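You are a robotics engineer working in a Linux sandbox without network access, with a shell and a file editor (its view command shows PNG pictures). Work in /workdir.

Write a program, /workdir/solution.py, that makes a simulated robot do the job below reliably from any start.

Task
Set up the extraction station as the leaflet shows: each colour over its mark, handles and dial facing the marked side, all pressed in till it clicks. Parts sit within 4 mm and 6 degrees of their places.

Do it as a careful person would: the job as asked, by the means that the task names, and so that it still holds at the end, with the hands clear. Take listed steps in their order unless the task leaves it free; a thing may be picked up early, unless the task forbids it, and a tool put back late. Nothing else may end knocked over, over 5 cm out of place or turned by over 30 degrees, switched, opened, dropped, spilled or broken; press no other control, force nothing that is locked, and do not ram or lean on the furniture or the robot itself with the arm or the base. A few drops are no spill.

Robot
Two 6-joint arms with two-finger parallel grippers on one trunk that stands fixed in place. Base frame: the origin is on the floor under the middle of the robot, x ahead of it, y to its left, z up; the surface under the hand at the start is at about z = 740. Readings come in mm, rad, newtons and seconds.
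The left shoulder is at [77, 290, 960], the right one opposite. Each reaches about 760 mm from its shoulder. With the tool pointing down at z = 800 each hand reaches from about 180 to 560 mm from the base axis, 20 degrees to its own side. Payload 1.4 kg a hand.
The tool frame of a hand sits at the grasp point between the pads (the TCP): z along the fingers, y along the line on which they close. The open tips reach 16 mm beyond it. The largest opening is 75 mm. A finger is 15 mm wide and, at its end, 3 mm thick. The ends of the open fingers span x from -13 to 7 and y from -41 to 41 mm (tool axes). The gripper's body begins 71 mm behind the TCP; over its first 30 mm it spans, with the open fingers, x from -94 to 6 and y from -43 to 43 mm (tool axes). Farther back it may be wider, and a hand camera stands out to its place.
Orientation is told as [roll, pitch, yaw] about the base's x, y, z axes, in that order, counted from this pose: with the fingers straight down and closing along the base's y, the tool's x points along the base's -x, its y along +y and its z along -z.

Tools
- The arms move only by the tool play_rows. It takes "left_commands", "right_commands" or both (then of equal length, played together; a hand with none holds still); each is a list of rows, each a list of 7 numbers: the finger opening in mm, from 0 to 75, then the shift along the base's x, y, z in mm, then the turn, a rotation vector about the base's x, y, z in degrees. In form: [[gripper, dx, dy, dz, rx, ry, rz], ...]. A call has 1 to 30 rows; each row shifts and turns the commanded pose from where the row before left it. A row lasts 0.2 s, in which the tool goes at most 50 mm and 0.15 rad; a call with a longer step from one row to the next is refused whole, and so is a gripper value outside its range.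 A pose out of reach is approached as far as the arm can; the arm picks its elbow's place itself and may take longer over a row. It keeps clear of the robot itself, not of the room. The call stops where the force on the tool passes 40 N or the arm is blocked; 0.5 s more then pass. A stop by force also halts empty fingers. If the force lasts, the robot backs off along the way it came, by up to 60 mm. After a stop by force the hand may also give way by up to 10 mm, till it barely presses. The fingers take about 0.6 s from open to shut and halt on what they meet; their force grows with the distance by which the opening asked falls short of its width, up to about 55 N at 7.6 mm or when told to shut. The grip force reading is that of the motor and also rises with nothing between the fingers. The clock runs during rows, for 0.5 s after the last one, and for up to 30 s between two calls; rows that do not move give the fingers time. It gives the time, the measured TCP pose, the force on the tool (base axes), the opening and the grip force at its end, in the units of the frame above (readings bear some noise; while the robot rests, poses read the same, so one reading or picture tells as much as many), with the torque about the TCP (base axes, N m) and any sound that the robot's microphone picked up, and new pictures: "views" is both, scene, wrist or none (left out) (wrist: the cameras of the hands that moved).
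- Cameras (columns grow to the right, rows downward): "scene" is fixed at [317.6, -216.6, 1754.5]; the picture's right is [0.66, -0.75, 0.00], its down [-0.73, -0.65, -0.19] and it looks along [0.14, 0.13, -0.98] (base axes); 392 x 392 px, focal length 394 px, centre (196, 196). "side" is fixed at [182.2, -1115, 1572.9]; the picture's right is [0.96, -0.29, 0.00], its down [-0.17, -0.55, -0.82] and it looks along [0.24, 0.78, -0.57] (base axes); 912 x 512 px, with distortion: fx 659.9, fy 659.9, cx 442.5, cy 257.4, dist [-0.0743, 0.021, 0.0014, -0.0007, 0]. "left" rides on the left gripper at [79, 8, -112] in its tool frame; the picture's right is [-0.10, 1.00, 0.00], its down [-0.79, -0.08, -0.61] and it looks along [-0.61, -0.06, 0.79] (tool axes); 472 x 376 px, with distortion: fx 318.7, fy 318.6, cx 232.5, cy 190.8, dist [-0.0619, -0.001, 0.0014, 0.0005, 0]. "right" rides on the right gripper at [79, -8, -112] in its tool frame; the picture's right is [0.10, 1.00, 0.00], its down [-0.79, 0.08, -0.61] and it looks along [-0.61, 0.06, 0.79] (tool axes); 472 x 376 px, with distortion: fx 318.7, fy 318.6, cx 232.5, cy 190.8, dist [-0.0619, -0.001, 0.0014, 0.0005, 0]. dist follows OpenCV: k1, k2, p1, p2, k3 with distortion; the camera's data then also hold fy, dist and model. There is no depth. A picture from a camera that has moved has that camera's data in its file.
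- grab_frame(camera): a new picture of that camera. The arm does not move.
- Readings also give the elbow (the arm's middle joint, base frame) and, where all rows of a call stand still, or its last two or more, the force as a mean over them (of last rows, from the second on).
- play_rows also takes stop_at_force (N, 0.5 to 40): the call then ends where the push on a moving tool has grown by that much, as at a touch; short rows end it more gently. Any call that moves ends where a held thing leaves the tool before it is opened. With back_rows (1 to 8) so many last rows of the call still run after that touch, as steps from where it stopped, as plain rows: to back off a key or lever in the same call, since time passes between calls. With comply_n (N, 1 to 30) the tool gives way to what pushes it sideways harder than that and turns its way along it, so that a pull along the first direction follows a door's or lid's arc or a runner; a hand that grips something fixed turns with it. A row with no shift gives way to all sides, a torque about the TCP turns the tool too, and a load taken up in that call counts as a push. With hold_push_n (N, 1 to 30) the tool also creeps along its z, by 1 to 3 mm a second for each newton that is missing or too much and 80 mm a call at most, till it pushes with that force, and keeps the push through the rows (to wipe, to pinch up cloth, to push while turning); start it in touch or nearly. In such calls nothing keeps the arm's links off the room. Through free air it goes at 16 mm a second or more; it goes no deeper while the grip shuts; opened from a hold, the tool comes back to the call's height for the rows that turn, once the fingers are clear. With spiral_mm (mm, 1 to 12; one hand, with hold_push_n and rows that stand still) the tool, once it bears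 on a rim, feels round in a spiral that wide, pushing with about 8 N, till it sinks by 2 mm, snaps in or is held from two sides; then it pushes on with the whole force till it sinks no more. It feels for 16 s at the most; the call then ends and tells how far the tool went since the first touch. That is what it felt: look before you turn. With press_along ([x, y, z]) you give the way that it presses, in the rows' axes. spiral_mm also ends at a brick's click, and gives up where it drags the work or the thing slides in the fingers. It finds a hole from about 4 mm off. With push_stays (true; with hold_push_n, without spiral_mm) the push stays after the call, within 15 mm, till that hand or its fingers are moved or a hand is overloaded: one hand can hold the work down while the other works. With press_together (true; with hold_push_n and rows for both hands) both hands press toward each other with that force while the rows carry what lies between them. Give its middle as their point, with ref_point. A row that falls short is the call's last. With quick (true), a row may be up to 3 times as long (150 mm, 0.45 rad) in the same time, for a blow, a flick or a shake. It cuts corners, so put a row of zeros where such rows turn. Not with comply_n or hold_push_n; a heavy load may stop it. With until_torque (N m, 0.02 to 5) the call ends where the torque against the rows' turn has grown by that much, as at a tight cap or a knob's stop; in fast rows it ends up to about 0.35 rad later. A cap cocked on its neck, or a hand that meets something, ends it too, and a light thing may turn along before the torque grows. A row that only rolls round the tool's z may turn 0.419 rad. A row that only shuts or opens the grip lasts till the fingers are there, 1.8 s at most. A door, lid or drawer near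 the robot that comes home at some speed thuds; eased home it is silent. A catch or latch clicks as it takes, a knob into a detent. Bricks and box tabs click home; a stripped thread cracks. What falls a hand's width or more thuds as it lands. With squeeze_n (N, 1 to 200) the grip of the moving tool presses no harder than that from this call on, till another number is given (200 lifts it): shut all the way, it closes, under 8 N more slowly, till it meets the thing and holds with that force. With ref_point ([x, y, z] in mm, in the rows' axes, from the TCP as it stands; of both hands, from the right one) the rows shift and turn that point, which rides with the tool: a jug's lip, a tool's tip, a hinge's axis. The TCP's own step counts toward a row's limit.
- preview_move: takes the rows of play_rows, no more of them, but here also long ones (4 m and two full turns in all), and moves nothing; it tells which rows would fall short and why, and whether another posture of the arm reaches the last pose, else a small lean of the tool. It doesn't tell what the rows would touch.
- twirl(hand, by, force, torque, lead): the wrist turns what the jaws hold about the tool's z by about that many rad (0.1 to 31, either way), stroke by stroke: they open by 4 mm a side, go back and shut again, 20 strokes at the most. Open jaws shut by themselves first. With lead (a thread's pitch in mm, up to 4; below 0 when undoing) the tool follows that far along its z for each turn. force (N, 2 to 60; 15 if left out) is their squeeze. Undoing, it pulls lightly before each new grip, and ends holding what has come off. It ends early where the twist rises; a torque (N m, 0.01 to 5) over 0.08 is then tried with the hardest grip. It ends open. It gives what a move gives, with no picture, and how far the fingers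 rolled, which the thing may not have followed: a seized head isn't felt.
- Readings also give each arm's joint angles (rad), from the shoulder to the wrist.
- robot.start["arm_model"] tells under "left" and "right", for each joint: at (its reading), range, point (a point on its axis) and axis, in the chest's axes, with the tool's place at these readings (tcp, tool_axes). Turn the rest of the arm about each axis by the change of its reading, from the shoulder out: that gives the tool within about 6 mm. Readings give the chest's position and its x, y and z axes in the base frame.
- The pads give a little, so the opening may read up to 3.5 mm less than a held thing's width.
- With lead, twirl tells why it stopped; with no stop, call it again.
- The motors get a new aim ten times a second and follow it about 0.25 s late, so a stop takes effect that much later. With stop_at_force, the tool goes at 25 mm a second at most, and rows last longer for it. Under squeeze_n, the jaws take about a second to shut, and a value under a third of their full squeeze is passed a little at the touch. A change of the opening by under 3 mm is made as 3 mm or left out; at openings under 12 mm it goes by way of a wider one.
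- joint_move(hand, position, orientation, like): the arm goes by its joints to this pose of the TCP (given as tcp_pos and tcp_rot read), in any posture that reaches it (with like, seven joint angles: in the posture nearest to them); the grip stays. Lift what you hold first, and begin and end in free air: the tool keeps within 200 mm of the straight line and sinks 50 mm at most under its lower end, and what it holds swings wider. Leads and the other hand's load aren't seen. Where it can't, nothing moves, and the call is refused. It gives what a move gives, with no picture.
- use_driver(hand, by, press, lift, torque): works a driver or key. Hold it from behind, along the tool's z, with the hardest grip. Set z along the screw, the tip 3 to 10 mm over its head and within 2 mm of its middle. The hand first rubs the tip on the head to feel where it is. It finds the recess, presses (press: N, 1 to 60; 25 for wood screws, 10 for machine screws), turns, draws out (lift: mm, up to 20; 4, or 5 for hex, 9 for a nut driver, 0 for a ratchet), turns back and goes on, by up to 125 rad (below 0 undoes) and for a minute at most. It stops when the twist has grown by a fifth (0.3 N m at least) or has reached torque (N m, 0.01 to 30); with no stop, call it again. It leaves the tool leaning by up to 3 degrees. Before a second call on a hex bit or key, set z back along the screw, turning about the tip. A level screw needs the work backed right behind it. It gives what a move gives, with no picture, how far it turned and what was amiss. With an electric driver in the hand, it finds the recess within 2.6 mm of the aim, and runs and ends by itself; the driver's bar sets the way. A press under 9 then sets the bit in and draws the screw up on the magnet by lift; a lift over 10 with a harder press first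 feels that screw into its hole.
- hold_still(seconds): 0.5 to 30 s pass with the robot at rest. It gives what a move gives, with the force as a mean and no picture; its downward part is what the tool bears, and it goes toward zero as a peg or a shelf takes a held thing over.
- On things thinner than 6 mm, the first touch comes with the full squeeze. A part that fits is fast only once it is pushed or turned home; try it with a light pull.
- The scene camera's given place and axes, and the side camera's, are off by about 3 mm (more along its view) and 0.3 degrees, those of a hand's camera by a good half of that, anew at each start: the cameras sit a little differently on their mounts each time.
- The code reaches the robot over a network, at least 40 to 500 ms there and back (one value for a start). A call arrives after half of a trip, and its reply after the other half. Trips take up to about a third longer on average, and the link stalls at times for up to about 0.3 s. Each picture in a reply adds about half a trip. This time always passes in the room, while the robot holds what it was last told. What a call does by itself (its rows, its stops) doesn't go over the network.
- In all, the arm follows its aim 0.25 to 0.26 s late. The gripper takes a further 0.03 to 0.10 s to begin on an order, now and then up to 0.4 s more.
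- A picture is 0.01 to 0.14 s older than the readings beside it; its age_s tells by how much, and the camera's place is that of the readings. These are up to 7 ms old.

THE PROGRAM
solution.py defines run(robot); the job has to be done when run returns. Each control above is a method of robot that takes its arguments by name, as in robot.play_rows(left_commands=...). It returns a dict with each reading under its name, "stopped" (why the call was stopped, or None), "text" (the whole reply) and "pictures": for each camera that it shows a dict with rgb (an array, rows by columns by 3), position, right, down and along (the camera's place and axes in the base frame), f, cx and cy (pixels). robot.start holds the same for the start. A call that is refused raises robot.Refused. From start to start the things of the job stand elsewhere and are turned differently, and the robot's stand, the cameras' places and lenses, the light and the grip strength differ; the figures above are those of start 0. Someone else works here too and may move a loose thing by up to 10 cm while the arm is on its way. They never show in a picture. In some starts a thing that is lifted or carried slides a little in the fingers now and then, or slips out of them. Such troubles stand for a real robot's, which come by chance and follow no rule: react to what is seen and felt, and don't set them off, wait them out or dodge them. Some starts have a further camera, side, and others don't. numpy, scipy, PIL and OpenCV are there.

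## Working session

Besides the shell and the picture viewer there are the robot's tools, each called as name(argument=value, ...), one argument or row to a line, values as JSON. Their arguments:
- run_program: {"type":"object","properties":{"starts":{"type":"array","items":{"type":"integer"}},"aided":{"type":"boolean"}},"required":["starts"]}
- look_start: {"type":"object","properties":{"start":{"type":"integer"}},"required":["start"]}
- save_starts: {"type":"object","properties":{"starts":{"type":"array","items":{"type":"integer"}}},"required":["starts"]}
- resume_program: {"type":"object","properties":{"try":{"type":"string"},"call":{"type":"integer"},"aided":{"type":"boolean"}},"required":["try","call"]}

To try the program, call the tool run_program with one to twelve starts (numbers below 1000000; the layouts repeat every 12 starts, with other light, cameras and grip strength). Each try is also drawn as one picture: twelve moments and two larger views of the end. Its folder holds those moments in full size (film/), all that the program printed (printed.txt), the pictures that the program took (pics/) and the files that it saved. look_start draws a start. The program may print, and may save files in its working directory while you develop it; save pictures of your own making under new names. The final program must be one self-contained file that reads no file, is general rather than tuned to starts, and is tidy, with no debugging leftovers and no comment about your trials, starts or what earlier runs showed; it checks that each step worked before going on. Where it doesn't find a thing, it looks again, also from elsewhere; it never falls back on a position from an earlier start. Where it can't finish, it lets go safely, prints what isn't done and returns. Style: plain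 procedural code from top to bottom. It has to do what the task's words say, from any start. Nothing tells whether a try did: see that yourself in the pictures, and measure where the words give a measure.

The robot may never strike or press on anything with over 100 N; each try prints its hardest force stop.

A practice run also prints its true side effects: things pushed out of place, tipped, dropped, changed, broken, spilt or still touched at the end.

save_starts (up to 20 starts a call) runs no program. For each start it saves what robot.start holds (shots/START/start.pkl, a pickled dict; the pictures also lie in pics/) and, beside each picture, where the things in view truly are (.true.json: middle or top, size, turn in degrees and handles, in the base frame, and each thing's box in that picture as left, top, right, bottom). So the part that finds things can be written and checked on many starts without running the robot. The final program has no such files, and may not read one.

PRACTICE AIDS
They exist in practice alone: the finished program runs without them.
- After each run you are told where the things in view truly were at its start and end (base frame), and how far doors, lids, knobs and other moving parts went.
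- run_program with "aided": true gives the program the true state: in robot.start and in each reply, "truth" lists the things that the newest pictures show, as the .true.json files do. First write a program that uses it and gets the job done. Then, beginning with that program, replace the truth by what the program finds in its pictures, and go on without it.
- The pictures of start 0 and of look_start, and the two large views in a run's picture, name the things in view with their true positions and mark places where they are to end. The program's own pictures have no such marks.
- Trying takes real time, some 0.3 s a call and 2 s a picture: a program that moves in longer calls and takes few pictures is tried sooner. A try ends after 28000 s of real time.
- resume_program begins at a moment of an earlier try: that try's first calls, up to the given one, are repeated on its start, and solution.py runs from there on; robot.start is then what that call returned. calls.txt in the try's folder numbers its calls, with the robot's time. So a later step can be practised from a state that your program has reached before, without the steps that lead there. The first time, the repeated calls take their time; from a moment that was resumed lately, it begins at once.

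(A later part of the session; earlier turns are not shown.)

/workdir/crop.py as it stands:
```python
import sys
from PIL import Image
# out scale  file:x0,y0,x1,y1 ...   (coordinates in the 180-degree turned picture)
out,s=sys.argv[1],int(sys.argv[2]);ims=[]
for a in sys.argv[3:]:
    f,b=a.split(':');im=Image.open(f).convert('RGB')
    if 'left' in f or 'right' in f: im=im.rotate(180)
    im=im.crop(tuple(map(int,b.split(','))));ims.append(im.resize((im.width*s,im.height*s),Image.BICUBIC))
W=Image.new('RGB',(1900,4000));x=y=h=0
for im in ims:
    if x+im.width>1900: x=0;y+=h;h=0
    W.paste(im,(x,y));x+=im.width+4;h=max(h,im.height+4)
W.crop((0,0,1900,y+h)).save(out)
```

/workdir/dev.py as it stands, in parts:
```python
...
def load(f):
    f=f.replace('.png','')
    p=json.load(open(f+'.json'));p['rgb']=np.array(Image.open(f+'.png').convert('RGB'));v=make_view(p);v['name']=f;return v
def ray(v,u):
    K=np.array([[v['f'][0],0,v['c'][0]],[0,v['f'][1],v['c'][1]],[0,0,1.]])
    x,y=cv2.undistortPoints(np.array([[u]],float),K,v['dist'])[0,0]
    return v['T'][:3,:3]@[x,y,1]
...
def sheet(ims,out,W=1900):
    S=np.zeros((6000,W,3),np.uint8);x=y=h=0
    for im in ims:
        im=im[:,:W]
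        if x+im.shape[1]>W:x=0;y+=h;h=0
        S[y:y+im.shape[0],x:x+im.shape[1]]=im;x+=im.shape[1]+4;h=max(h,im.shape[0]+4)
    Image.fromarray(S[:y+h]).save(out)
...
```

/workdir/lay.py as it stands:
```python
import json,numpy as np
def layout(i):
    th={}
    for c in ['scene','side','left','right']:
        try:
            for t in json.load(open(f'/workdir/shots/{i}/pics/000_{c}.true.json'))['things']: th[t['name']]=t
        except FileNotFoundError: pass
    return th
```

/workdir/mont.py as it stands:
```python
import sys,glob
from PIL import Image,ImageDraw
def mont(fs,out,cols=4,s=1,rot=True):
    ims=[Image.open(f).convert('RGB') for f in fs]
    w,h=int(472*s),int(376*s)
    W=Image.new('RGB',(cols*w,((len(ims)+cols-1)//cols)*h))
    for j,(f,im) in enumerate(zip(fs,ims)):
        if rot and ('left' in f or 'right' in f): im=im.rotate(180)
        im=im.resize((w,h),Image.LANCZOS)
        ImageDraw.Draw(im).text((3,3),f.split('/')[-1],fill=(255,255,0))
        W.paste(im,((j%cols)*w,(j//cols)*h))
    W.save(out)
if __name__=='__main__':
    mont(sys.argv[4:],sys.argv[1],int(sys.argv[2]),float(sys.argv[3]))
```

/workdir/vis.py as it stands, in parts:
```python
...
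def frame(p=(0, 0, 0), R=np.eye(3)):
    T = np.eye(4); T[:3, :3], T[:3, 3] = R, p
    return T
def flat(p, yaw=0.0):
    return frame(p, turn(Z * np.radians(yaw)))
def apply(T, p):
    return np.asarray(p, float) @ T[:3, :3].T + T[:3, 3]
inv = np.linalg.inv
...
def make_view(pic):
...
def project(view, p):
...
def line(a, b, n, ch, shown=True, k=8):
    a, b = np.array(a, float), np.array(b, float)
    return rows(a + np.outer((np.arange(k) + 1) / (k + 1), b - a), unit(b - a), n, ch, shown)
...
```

View /workdir/start0/pics/000_side.png

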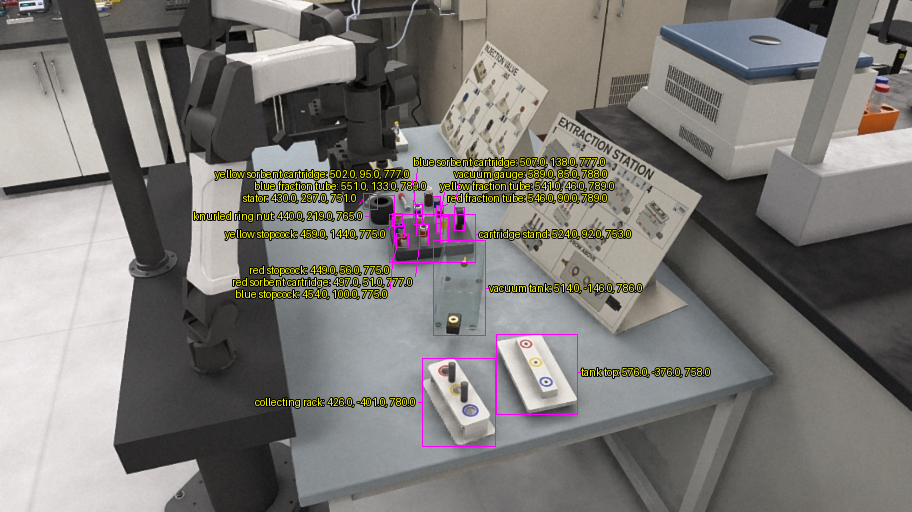

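```bash
cd /workdir && python3 -c "
from lay import *
for i in range(12):
    L=layout(i)
    print(i,{k:(v.get('centre'),v.get('yaw')) for k,v in L.items() if k in ('vacuum tank','tube rack','tank top','parts stand') or 'stand' in k or 'rack' in k or 'top' == k[-3:]})
L=layout(0)
for k,v in L.items(): print(k,v)
"; ls runs runs/003_start0 | head -30; python3 mont.py v/m.png 3 1.3 runs/003_start0/pics/00[237]_left.png runs/003_start0/pics/0{17,19,28}_right.png runs/003_start0/pics/0{31,32,34}_right.png
```

```text
0 {'vacuum tank': ([514.0, -146.0, 786.0], -114.0), 'collecting rack': ([426.0, -401.0, 780.0], -84.0), 'tank top': ([576.0, -376.0, 758.0], -93.0), 'cartridge stand': ([524.0, 92.0, 753.0], -96.0)}
1 {'vacuum tank': ([544.0, -114.0, 786.0], -80.0), 'collecting rack': ([384.0, -359.0, 780.0], -78.0), 'tank top': ([678.0, -353.0, 758.0], -80.0), 'cartridge stand': ([464.0, 99.0, 753.0], -92.0)}
2 {'vacuum tank': ([593.0, -121.0, 786.0], -111.0), 'collecting rack': ([462.0, -369.0, 780.0], -65.0), 'tank top': ([674.0, -367.0, 758.0], -90.0), 'cartridge stand': ([473.0, 101.0, 753.0], -84.0)}
3 {'vacuum tank': ([528.0, -139.0, 786.0], -70.0), 'collecting rack': ([438.0, -379.0, 780.0], -95.0), 'tank top': ([628.0, -372.0, 758.0], -76.0), 'cartridge stand': ([493.0, 97.0, 753.0], -85.0)}
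4 {'vacuum tank': ([538.0, -139.0, 786.0], -92.0), 'collecting rack': ([374.0, -381.0, 780.0], -122.0), 'tank top': ([583.0, -374.0, 758.0], -78.0), 'cartridge stand': ([538.0, 86.0, 753.0], -82.0)}
5 {'vacuum tank': ([571.0, -95.0, 786.0], -110.0), 'collecting rack': ([385.0, -264.0, 780.0], -64.0), 'tank top': ([606.0, -342.0, 758.0], -86.0), 'cartridge stand': ([456.0, 137.0, 753.0], -88.0)}
6 {'vacuum tank': ([583.0, -127.0, 786.0], -89.0), 'collecting rack': ([456.0, -295.0, 780.0], -112.0), 'tank top': ([715.0, -328.0, 758.0], -100.0), 'cartridge stand': ([499.0, 88.0, 753.0], -98.0)}
7 {'vacuum tank': ([509.0, -116.0, 786.0], -91.0), 'collecting rack': ([410.0, -381.0, 780.0], -79.0), 'tank top': ([568.0, -390.0, 758.0], -91.0)}
8 {'vacuum tank': ([575.0, -135.0, 786.0], -66.0), 'collecting rack': ([429.0, -352.0, 780.0], -89.0), 'tank top': ([648.0, -390.0, 758.0], -78.0), 'cartridge stand': ([483.0, 90.0, 753.0], -104.0)}
9 {'vacuum tank': ([612.0, -122.0, 786.0], -124.0), 'collecting rack': ([432.0, -243.0, 780.0], -85.0), 'tank top': ([631.0, -380.0, 758.0], -102.0), 'cartridge stand': ([516.0, 96.0, 753.0], -84.0)}
10 {'vacuum tank': ([548.0, -126.0, 786.0], -75.0), 'collecting rack': ([417.0, -358.0, 780.0], -57.0), 'tank top': ([612.0, -374.0, 758.0], -91.0), 'cartridge stand': ([519.0, 92.0, 753.0], -87.0)}
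11 {'vacuum tank': ([532.0, -132.0, 786.0], -71.0), 'collecting rack': ([364.0, -269.0, 780.0], -106.0), 'tank top': ([572.0, -376.0, 758.0], -91.0), 'cartridge stand': ([510.0, 95.0, 753.0], -89.0)}
vacuum tank {'name': 'vacuum tank', 'centre': [514.0, -146.0, 786.0], 'size': [233.0, 84.0, 92.0], 'yaw': -114.0, 'tilt': 0, 'foot_top_z': [740.0, 832.0], 'box': [129, 143, 275, 271]}
collecting rack {'name': 'collecting rack', 'centre': [426.0, -401.0, 780.0], 'size': [153.0, 69.0, 80.0], 'yaw': -84.0, 'tilt': 0, 'foot_top_z': [740.0, 820.0], 'box': [-15, 78, 83, 142]}
tank top {'name': 'tank top', 'centre': [576.0, -376.0, 758.0], 'size': [170.0, 86.0, 37.0], 'yaw': -93.0, 'tilt': 0, 'foot_top_z': [740.0, 777.0], 'box': [-10, 169, 95, 225]}
red fraction tube {'name': 'red fraction tube', 'centre': [546.0, 90.0, 789.0], 'size': [16.0, 16.0, 75.0], 'yaw': -96.0, 'tilt': 0, 'foot_top_z': [752.0, 827.0]}
yellow fraction tube {'name': 'yellow fraction tube', 'centre': [541.0, 46.0, 789.0], 'size': [16.0, 16.0, 75.0], 'yaw': -96.0, 'tilt': 0, 'foot_top_z': [752.0, 827.0]}
blue fraction tube {'name': 'blue fraction tube', 'centre': [551.0, 133.0, 789.0], 'size': [16.0, 16.0, 75.0], 'yaw': -96.0, 'tilt': 0, 'foot_top_z': [752.0, 827.0]}
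vacuum gauge {'name': 'vacuum gauge', 'centre': [589.0, 85.0, 788.0], 'size': [40.0, 16.0, 61.0], 'yaw': -96.0, 'tilt': 0, 'foot_top_z': [758.0, 819.0]}
red stopcock {'name': 'red stopcock', 'centre': [449.0, 56.0, 775.0], 'size': [14.0, 23.0, 35.0], 'yaw': -96.0, 'tilt': 0, 'foot_top_z': [758.0, 793.0], 'box': [345, 174, 361, 198]}
red sorbent cartridge {'name': 'red sorbent cartridge', 'centre': [497.0, 51.0, 777.0], 'size': [15.0, 15.0, 66.0], 'yaw': -96.0, 'tilt': 0, 'foot_top_z': [744.0, 810.0]}
yellow stopcock {'name': 'yellow stopcock', 'centre': [459.0, 144.0, 775.0], 'size': [14.0, 23.0, 35.0], 'yaw': -96.0, 'tilt': 0, 'foot_top_z': [758.0, 793.0], 'box': [397, 187, 415, 211]}
yellow sorbent cartridge {'name': 'yellow sorbent cartridge', 'centre': [502.0, 95.0, 777.0], 'size': [15.0, 15.0, 66.0], 'yaw': -96.0, 'tilt': 0, 'foot_top_z': [744.0, 810.0]}
blue stopcock {'name': 'blue stopcock', 'centre': [454.0, 100.0, 775.0], 'size': [14.0, 23.0, 35.0], 'yaw': -96.0, 'tilt': 0, 'foot_top_z': [758.0, 793.0], 'box': [371, 181, 388, 205]}
blue sorbent cartridge {'name': 'blue sorbent cartridge', 'centre': [507.0, 138.0, 777.0], 'size': [15.0, 15.0, 66.0], 'yaw': -96.0, 'tilt': 0, 'foot_top_z': [744.0, 810.0], 'box': [381, 213, 404, 242]}
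knurled ring nut {'name': 'knurled ring nut', 'centre': [440.0, 219.0, 765.0], 'size': [56.0, 56.0, 50.0], 'yaw': -90.0, 'tilt': 0, 'foot_top_z': [740.0, 790.0], 'box': [428, 165, 481, 216]}
stator {'name': 'stator', 'centre': [430.0, 297.0, 751.0], 'size': [43.0, 42.0, 22.0], 'yaw': -90.0, 'tilt': 0, 'foot_top_z': [740.0, 762.0]}
cartridge stand {'name': 'cartridge stand', 'centre': [524.0, 92.0, 753.0], 'size': [132.0, 176.0, 26.0], 'yaw': -96.0, 'tilt': 0, 'foot_top_z': [740.0, 766.0], 'box': [293, 157, 421, 253]}
runs:
002_start0
003_start0
004_start0
005_start0

runs/003_start0:
calls.txt
film
film.png
log.pkl
pics
printed.txt
solution.pyTraceback (most recent call last):
  File "/workdir/mont.py", line 14, in <module>
    mont(sys.argv[4:],sys.argv[1],int(sys.argv[2]),float(sys.argv[3]))
    ~~~~^^^^^^^^^^^^^^^^^^^^^^^^^^^^^^^^^^^^^^^^^^^^^^^^^^^^^^^^^^^^^^
  File "/workdir/mont.py", line 4, in mont
    ims=[Image.open(f).convert('RGB') for f in fs]
         ~~~~~~~~~~^^^
    fp = builtins.open(filename, "rb")
FileNotFoundError: [Errno 2] No such file or directory: 'runs/003_start0/pics/017_right.png'
```

```bash
cd /workdir && ls runs/003_start0/pics/*.png | tr '\n' ' ' | sed 's#runs/003_start0/pics/##g'; python3 mont.py v/m.png 3 1.3 runs/003_start0/pics/00[237]_left.png runs/003_start0/pics/0{16,19,28}_right.png runs/003_start0/pics/0{31,32,34}_right.png; cat runs/003_start0/solution.py | tail -50
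```

```text
000_left.png 000_right.png 000_scene.png 000_side.png 001_left.png 002_left.png 003_left.png 004_left.png 006_left.png 007_left.png 008_left.png 010_left.png 011_left.png 012_left.png 015_right.png 016_right.png 018_right.png 019_right.png 020_right.png 022_right.png 023_right.png 024_right.png 026_right.png 027_right.png 028_right.png 030_right.png 031_right.png 032_right.png 034_right.png 035_right.png 037_right.png 038_right.png 038_scene.png     log=[]
    def pose(h):
        r=st['r']; return np.array(r[h+'_tcp_pos']), Ro.from_euler('xyz',r[h+'_tcp_rot']).as_matrix()
    def go(h,p,pitch,yaw,g=75,views='wrist'):
        p0,Ra=pose(h)
        Rb=Ro.from_euler('xyz',[0,-pitch,yaw],degrees=True).as_matrix()
        d=np.array(p)-p0; w=Ro.from_matrix(Rb@Ra.T).as_rotvec()
        n=int(max(1,np.ceil(np.linalg.norm(d)/30),np.ceil(np.linalg.norm(w)/0.11)))
        rows=[[g,*(d/n),*np.degrees(w/n)]]*n+[[g,0,0,0,0,0,0]]*2
        kw={h+'_commands':[list(map(float,x)) for x in rows]}
        if views: kw['views']=views
        r=robot.play_rows(**kw); st['r']=r
        print(h,p,pitch,yaw,'->',r[h+'_tcp_pos'],np.round(np.degrees(r[h+'_tcp_rot']),1),r['stopped'],r[h+'_ft_force'],'reach' in r['text'])
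        r['hand']=h
        log.append(r)
        return r
    # left: stand
    go('left',[400,100,900],0,0)
    go('left',[440,95,865],0,-6)
    go('left',[490,95,870],0,-6)
    go('left',[400,100,830],20,-6)
    go('left',[400,100,790],35,-6)
    go('left',[440,100,860],30,-6)
    go('left',[530,90,860],30,-6)
    go('left',[500,170,870],20,-60)
    go('left',[500,200,850],30,-80)
    go('left',[480,200,900],0,-40)
    go('left',[330,330,1000],0,0,views=None)
    # right: tank
    go('right',[450,-120,920],0,0)
    go('right',[500,-140,880],0,-24)
    go('right',[440,-110,830],20,-24)
    go('right',[430,-110,800],35,-24)
    go('right',[430,-200,880],20,0)
    go('right',[470,-250,850],10,20)
    go('right',[470,-260,860],20,60)
    # rack
    go('right',[400,-400,900],0,0)
    go('right',[420,-400,850],0,6)
    go('right',[380,-400,830],25,6)
    go('right',[370,-400,790],40,6)
    go('right',[400,-400,900],20,0)
    # lid
    go('right',[540,-376,870],10,0)
    go('right',[570,-376,840],20,0)
    go('right',[540,-300,880],10,-70)
    go('right',[570,-280,800],35,-80)
    go('right',[540,-300,900],10,-70)
    go('right',[330,-330,1000],0,0,views='both')
    pickle.dump(log,open('log.pkl','wb'))
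```

View /workdir/v/m.png

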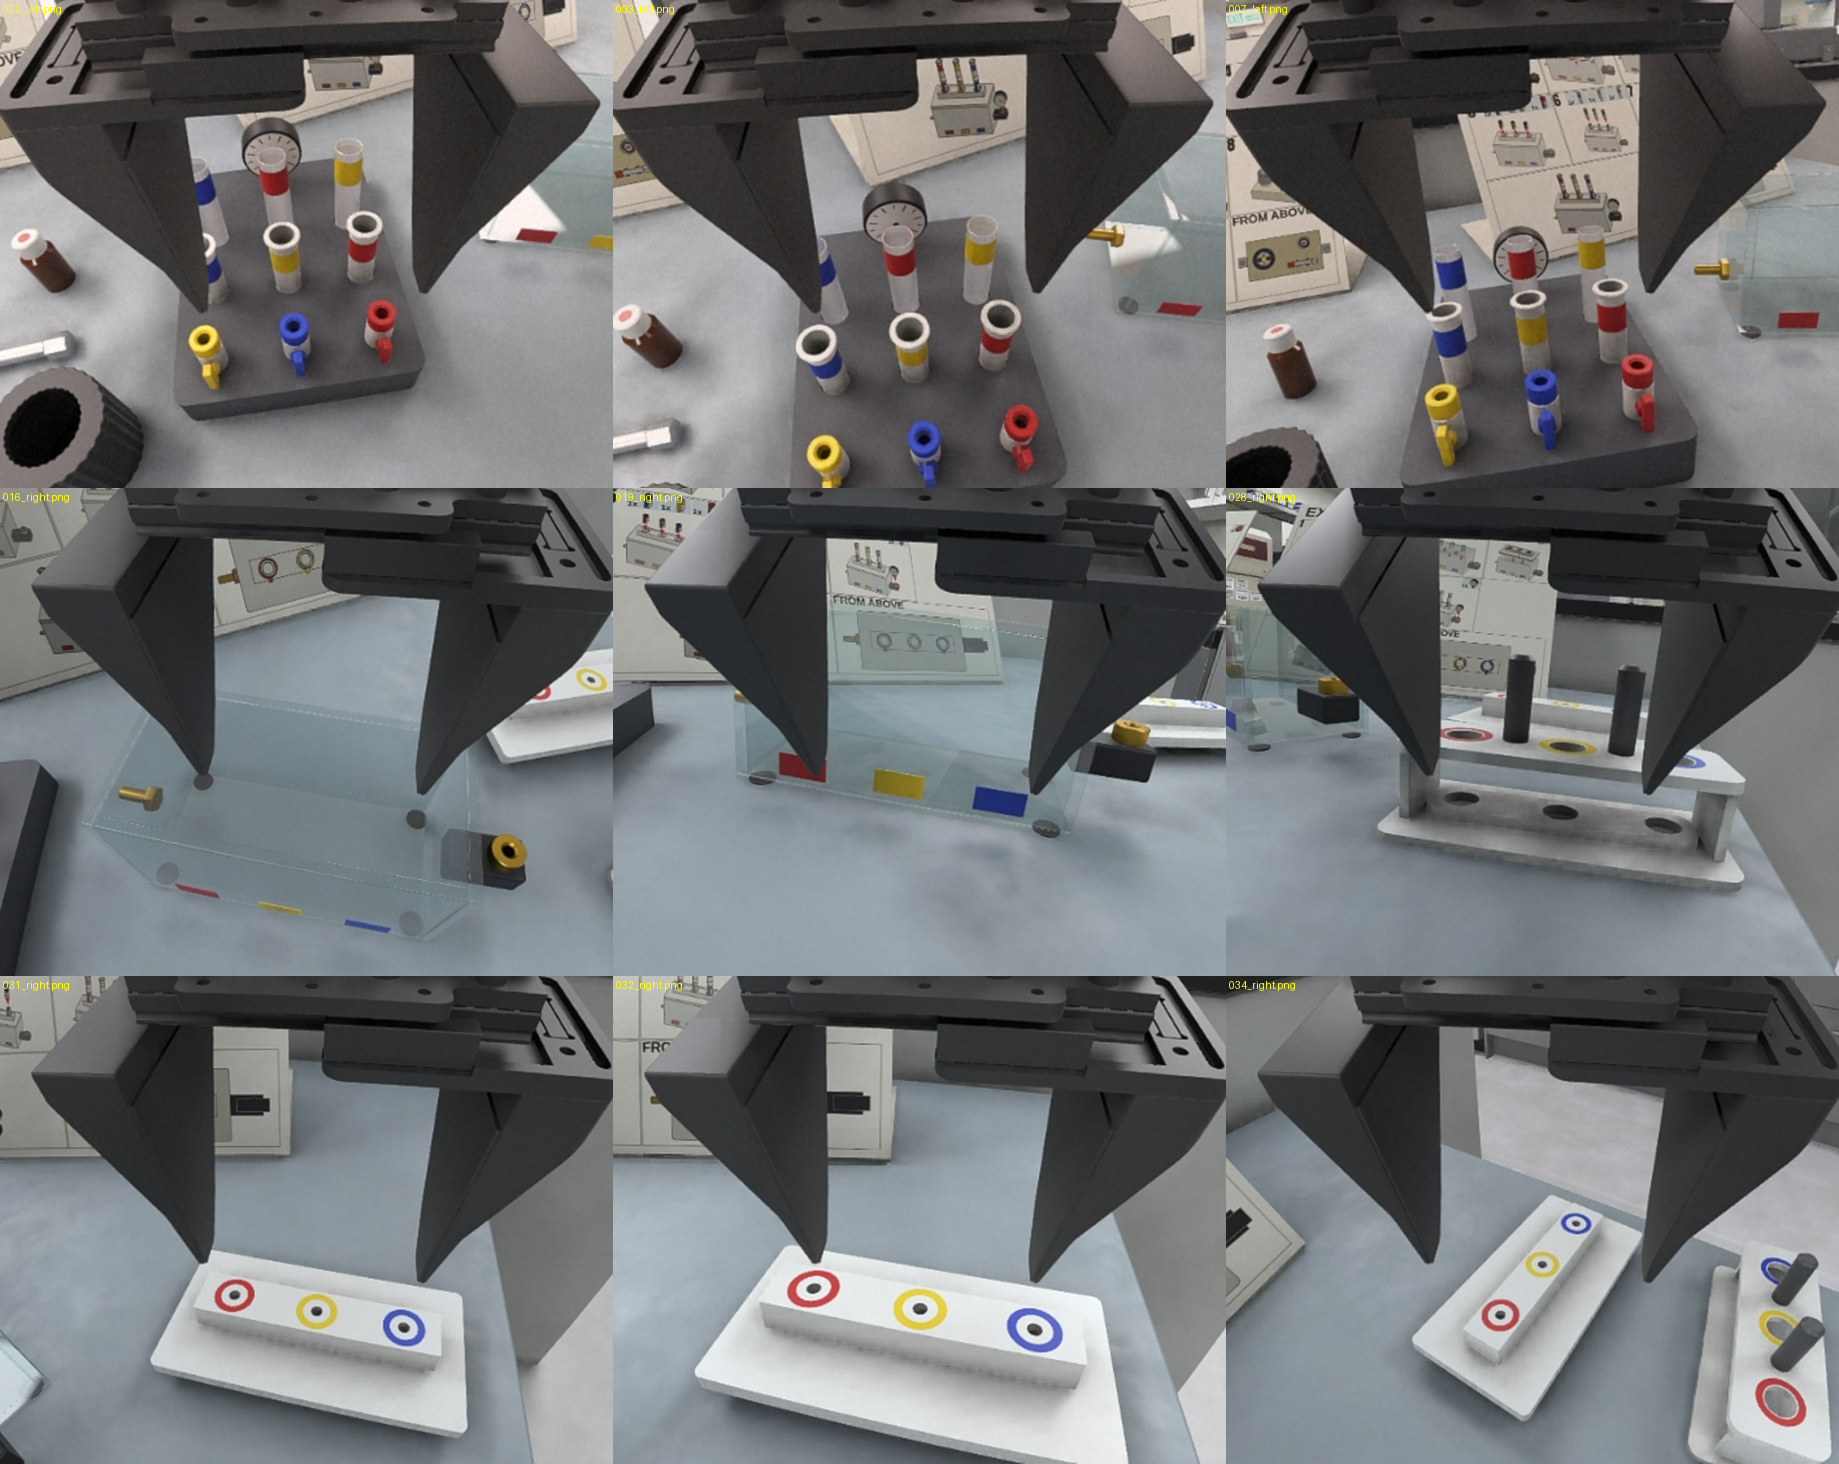

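```bash
cd /workdir && ls runs/005_start0/pics/*.png runs/004_start0/pics/*.png; f=$(ls runs/005_start0/pics/*right.png | tail -1); python3 crop.py v/c.png 4 $f:0,0,472,260; cat ${f%.png}.json; tail -3 runs/005_start0/calls.txt
```

```text
runs/004_start0/pics/000_left.png
runs/004_start0/pics/000_right.png
runs/004_start0/pics/000_scene.png
runs/004_start0/pics/000_side.png
runs/004_start0/pics/168_right.png
runs/004_start0/pics/168_scene.png
runs/005_start0/pics/000_left.png
runs/005_start0/pics/000_right.png
runs/005_start0/pics/000_scene.png
runs/005_start0/pics/000_side.png
runs/005_start0/pics/002_right.png
runs/005_start0/pics/014_right.png
runs/005_start0/pics/016_right.png
runs/005_start0/pics/016_scene.png
{"position": [265.0, -96.6, 1021.9], "right": [0.325, 0.9446, -0.0473], "down": [0.459, -0.1138, 0.8811], "along": [0.8269, -0.3081, -0.4705], "f": 318.7, "cx": 232.5, "cy": 190.8, "fy": 318.6, "dist": [-0.0619, -0.001, 0.0014, 0.0005, 0], "model": "radial", "age_s": 0.026}11 15.8 s play_rows
12 16.8 s play_rows
13 20.5 s play_rows
```

View /workdir/v/c.png

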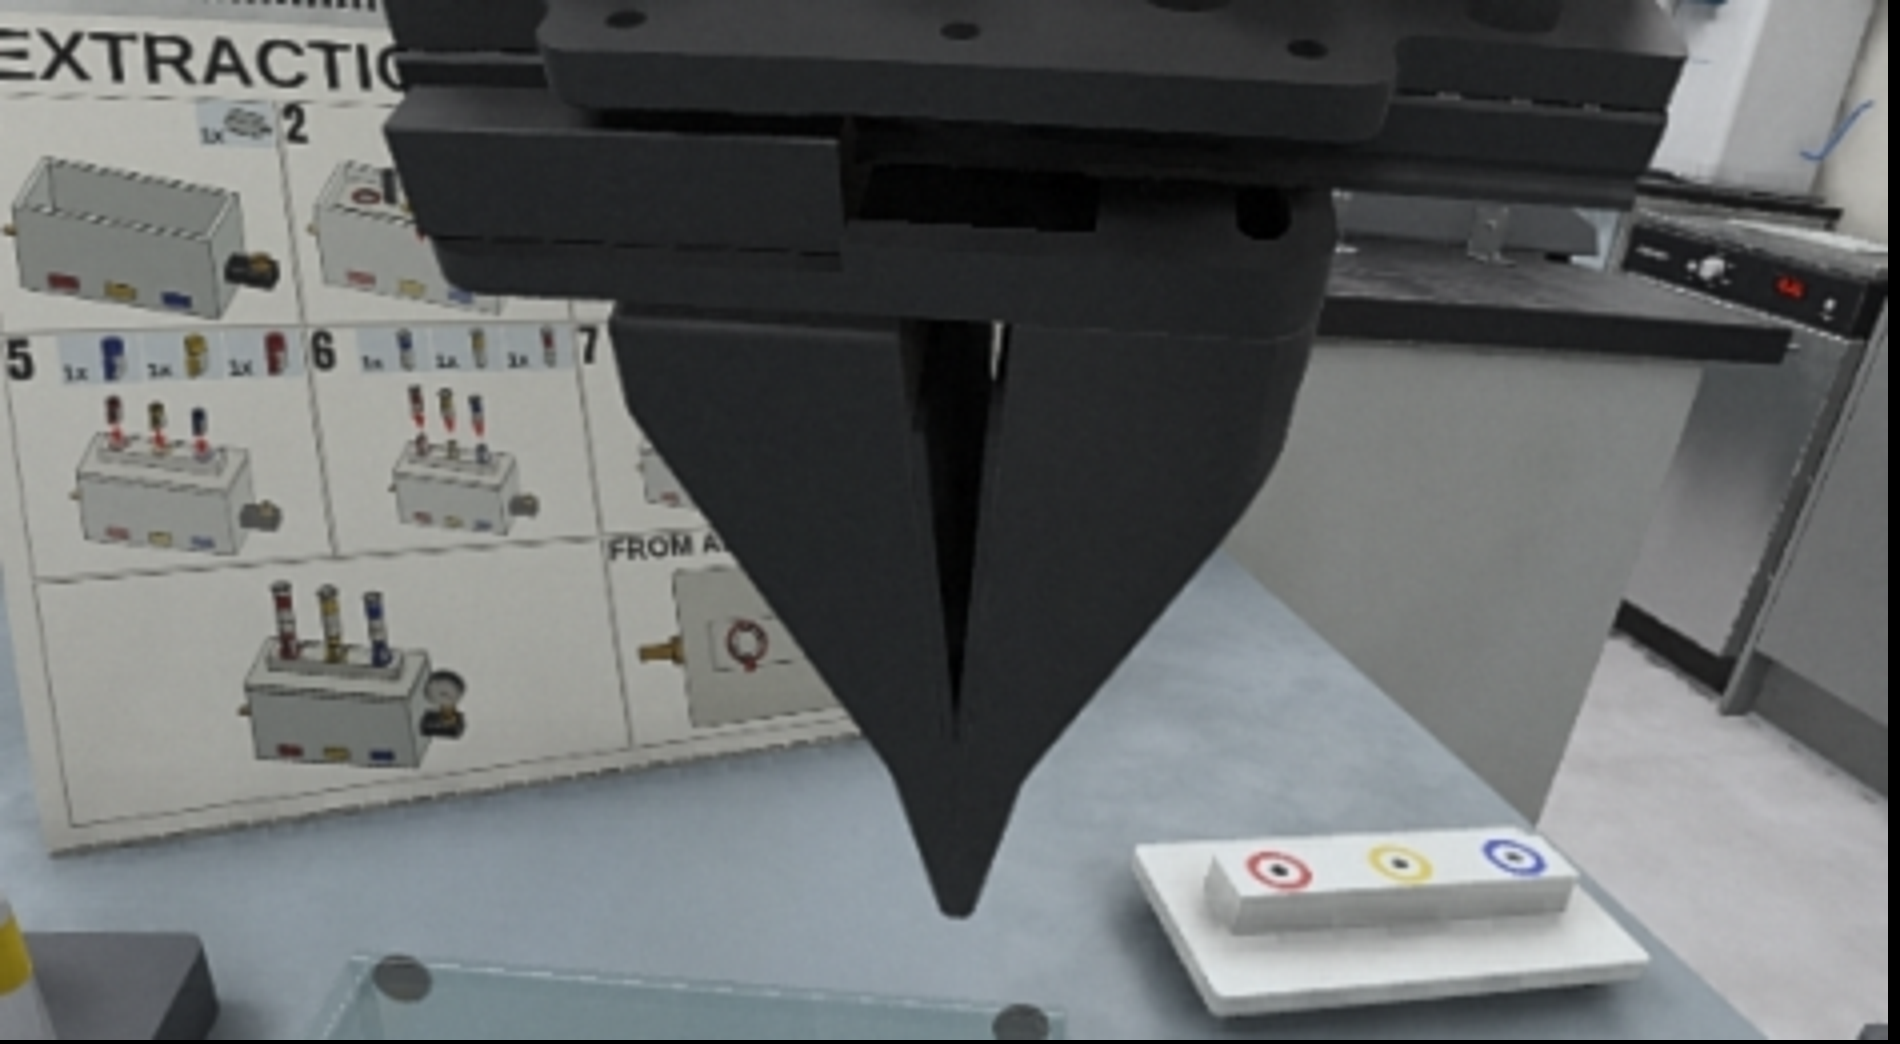

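```bash
cd /workdir && cat > fin.py <<'E'
from dev import *
log=pickle.load(open('runs/003_start0/log.pkl','rb'))
R0=np.diag([-1.,1,-1])
r=log[-3];p=r['pictures']['right'];v=make_view(p)
H=frame(r['right_tcp_pos'],Rotation.from_euler('xyz',r['right_tcp_rot']).as_matrix()@R0)
C=inv(H)@v['T'];print(C);v['T']=C
def U(x,y): return [471-(x/4-.375),375-(y/4-.375)]
for s,o,c in [(1,(625,885),(950,915)),(1,(510,740),(892,772)),(1,(147,388),(630,412)),(1,(100,300),(612,318)),(1,(355,305),(900,320)),(1,(405,400),(920,430)),(-1,(1298,943),(966,915)),(-1,(1420,815),(1022,785)),(-1,(1760,550),(1280,460)),(-1,(1885,385),(1315,335)),(-1,(1605,370),(1008,322))]:
    a,b=ray(v,U(*o)),ray(v,U(*c))
    t=np.linalg.lstsq(np.c_[a,-b],s*37.5*Y,rcond=None)[0]
    print(s,C[:3,3]+t[1]*b,np.linalg.norm(t[0]*a-t[1]*b-s*37.5*Y).round(2))
for s,o in [(1,(657,810)),(1,(655,155)),(1,(615,875)),(-1,(1283,870)),(-1,(1353,345)),(-1,(1538,470))]:
    a=ray(v,U(*o));print(s,C[:3,3]+a*(s*37.5-C[1,3])/a[1])
E
python3 fin.py; python3 crop.py v/c.png 6 runs/003_start0/pics/000_side.png:280,20,460,200 shots/1/pics/000_side.png:200,0,560,260 ; ls shots/1/pics
```

```text
[[   0.1    -0.79   -0.61   78.83]
 [   1.      0.08    0.06   -7.9 ]
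 [   0.     -0.61    0.79 -111.05]
 [   0.      0.      0.      1.  ]]
1 [ 7.37 -0.36 14.56] 0.16
1 [  8.38   4.98 -13.4 ] 0.12
1 [  7.69  22.39 -53.69] 0.01
1 [  7.64  22.08 -61.46] 0.15
1 [  7.29   2.7  -62.22] 0.71
1 [  8.27   1.44 -54.08] 0.06
-1 [ 6.59 -2.11 15.63] 0.07
-1 [  8.19  -7.39 -12.69] 0.09
-1 [  2.02 -24.97 -48.46] 3.98
-1 [  6.21 -24.27 -62.31] 0.3
-1 [  9.13  -4.45 -63.79] 0.42
1 [-6.31 37.5  18.96]
1 [-50.83  37.5  -41.83]
1 [ 7.81 37.5  11.43]
-1 [ -0.37 -37.5   11.72]
-1 [-34.53 -37.5  -34.09]
-1 [ 15.96 -37.5  -60.5 ]
000_left.json
000_left.png
000_left.true.json
000_right.json
000_right.png
000_right.true.json
000_scene.json
000_scene.png
000_scene.true.json
000_side.json
000_side.png
000_side.true.json
```

```bash
cd /workdir
cat > top.py <<'E'
from dev import *
from lay import layout
ims=[]
gx,gy=np.meshgrid(np.arange(850,50,-2.5),np.arange(600,-600,-2.5),indexing='ij')
for i in range(12):
    v=load(f'shots/{i}/pics/000_side');uv=project(v,np.dstack([gx,gy,gx*0+740])).astype(np.float32)
    im=cv2.remap(v['rgb'],uv[...,0],uv[...,1],1)
    P=lambda x,y:(int((600-y)/2.5),int((850-x)/2.5))
    cv2.line(im,P(200,600),P(200,-600),(255,0,0),1);cv2.line(im,P(50,-490),P(850,-490),(255,0,0),1)
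    T=flat([325,-100,0],-135);c=apply(T,[(-84,-42,0),(84,-42,0),(84,-12,0),(124,-12,0),(124,12,0),(84,12,0),(84,42,0),(-84,42,0),(-84,0,0),(-108,0,0),(-84,0,0)])
    cv2.polylines(im,[np.array([P(*p[:2]) for p in c])],True,(0,255,0))
    cv2.putText(im,str(i),(5,25),0,.8,(255,255,0),2);ims.append(im)
sheet(ims,'v/a.png',1950)
E
python3 top.py
```

```text
(no output)
```

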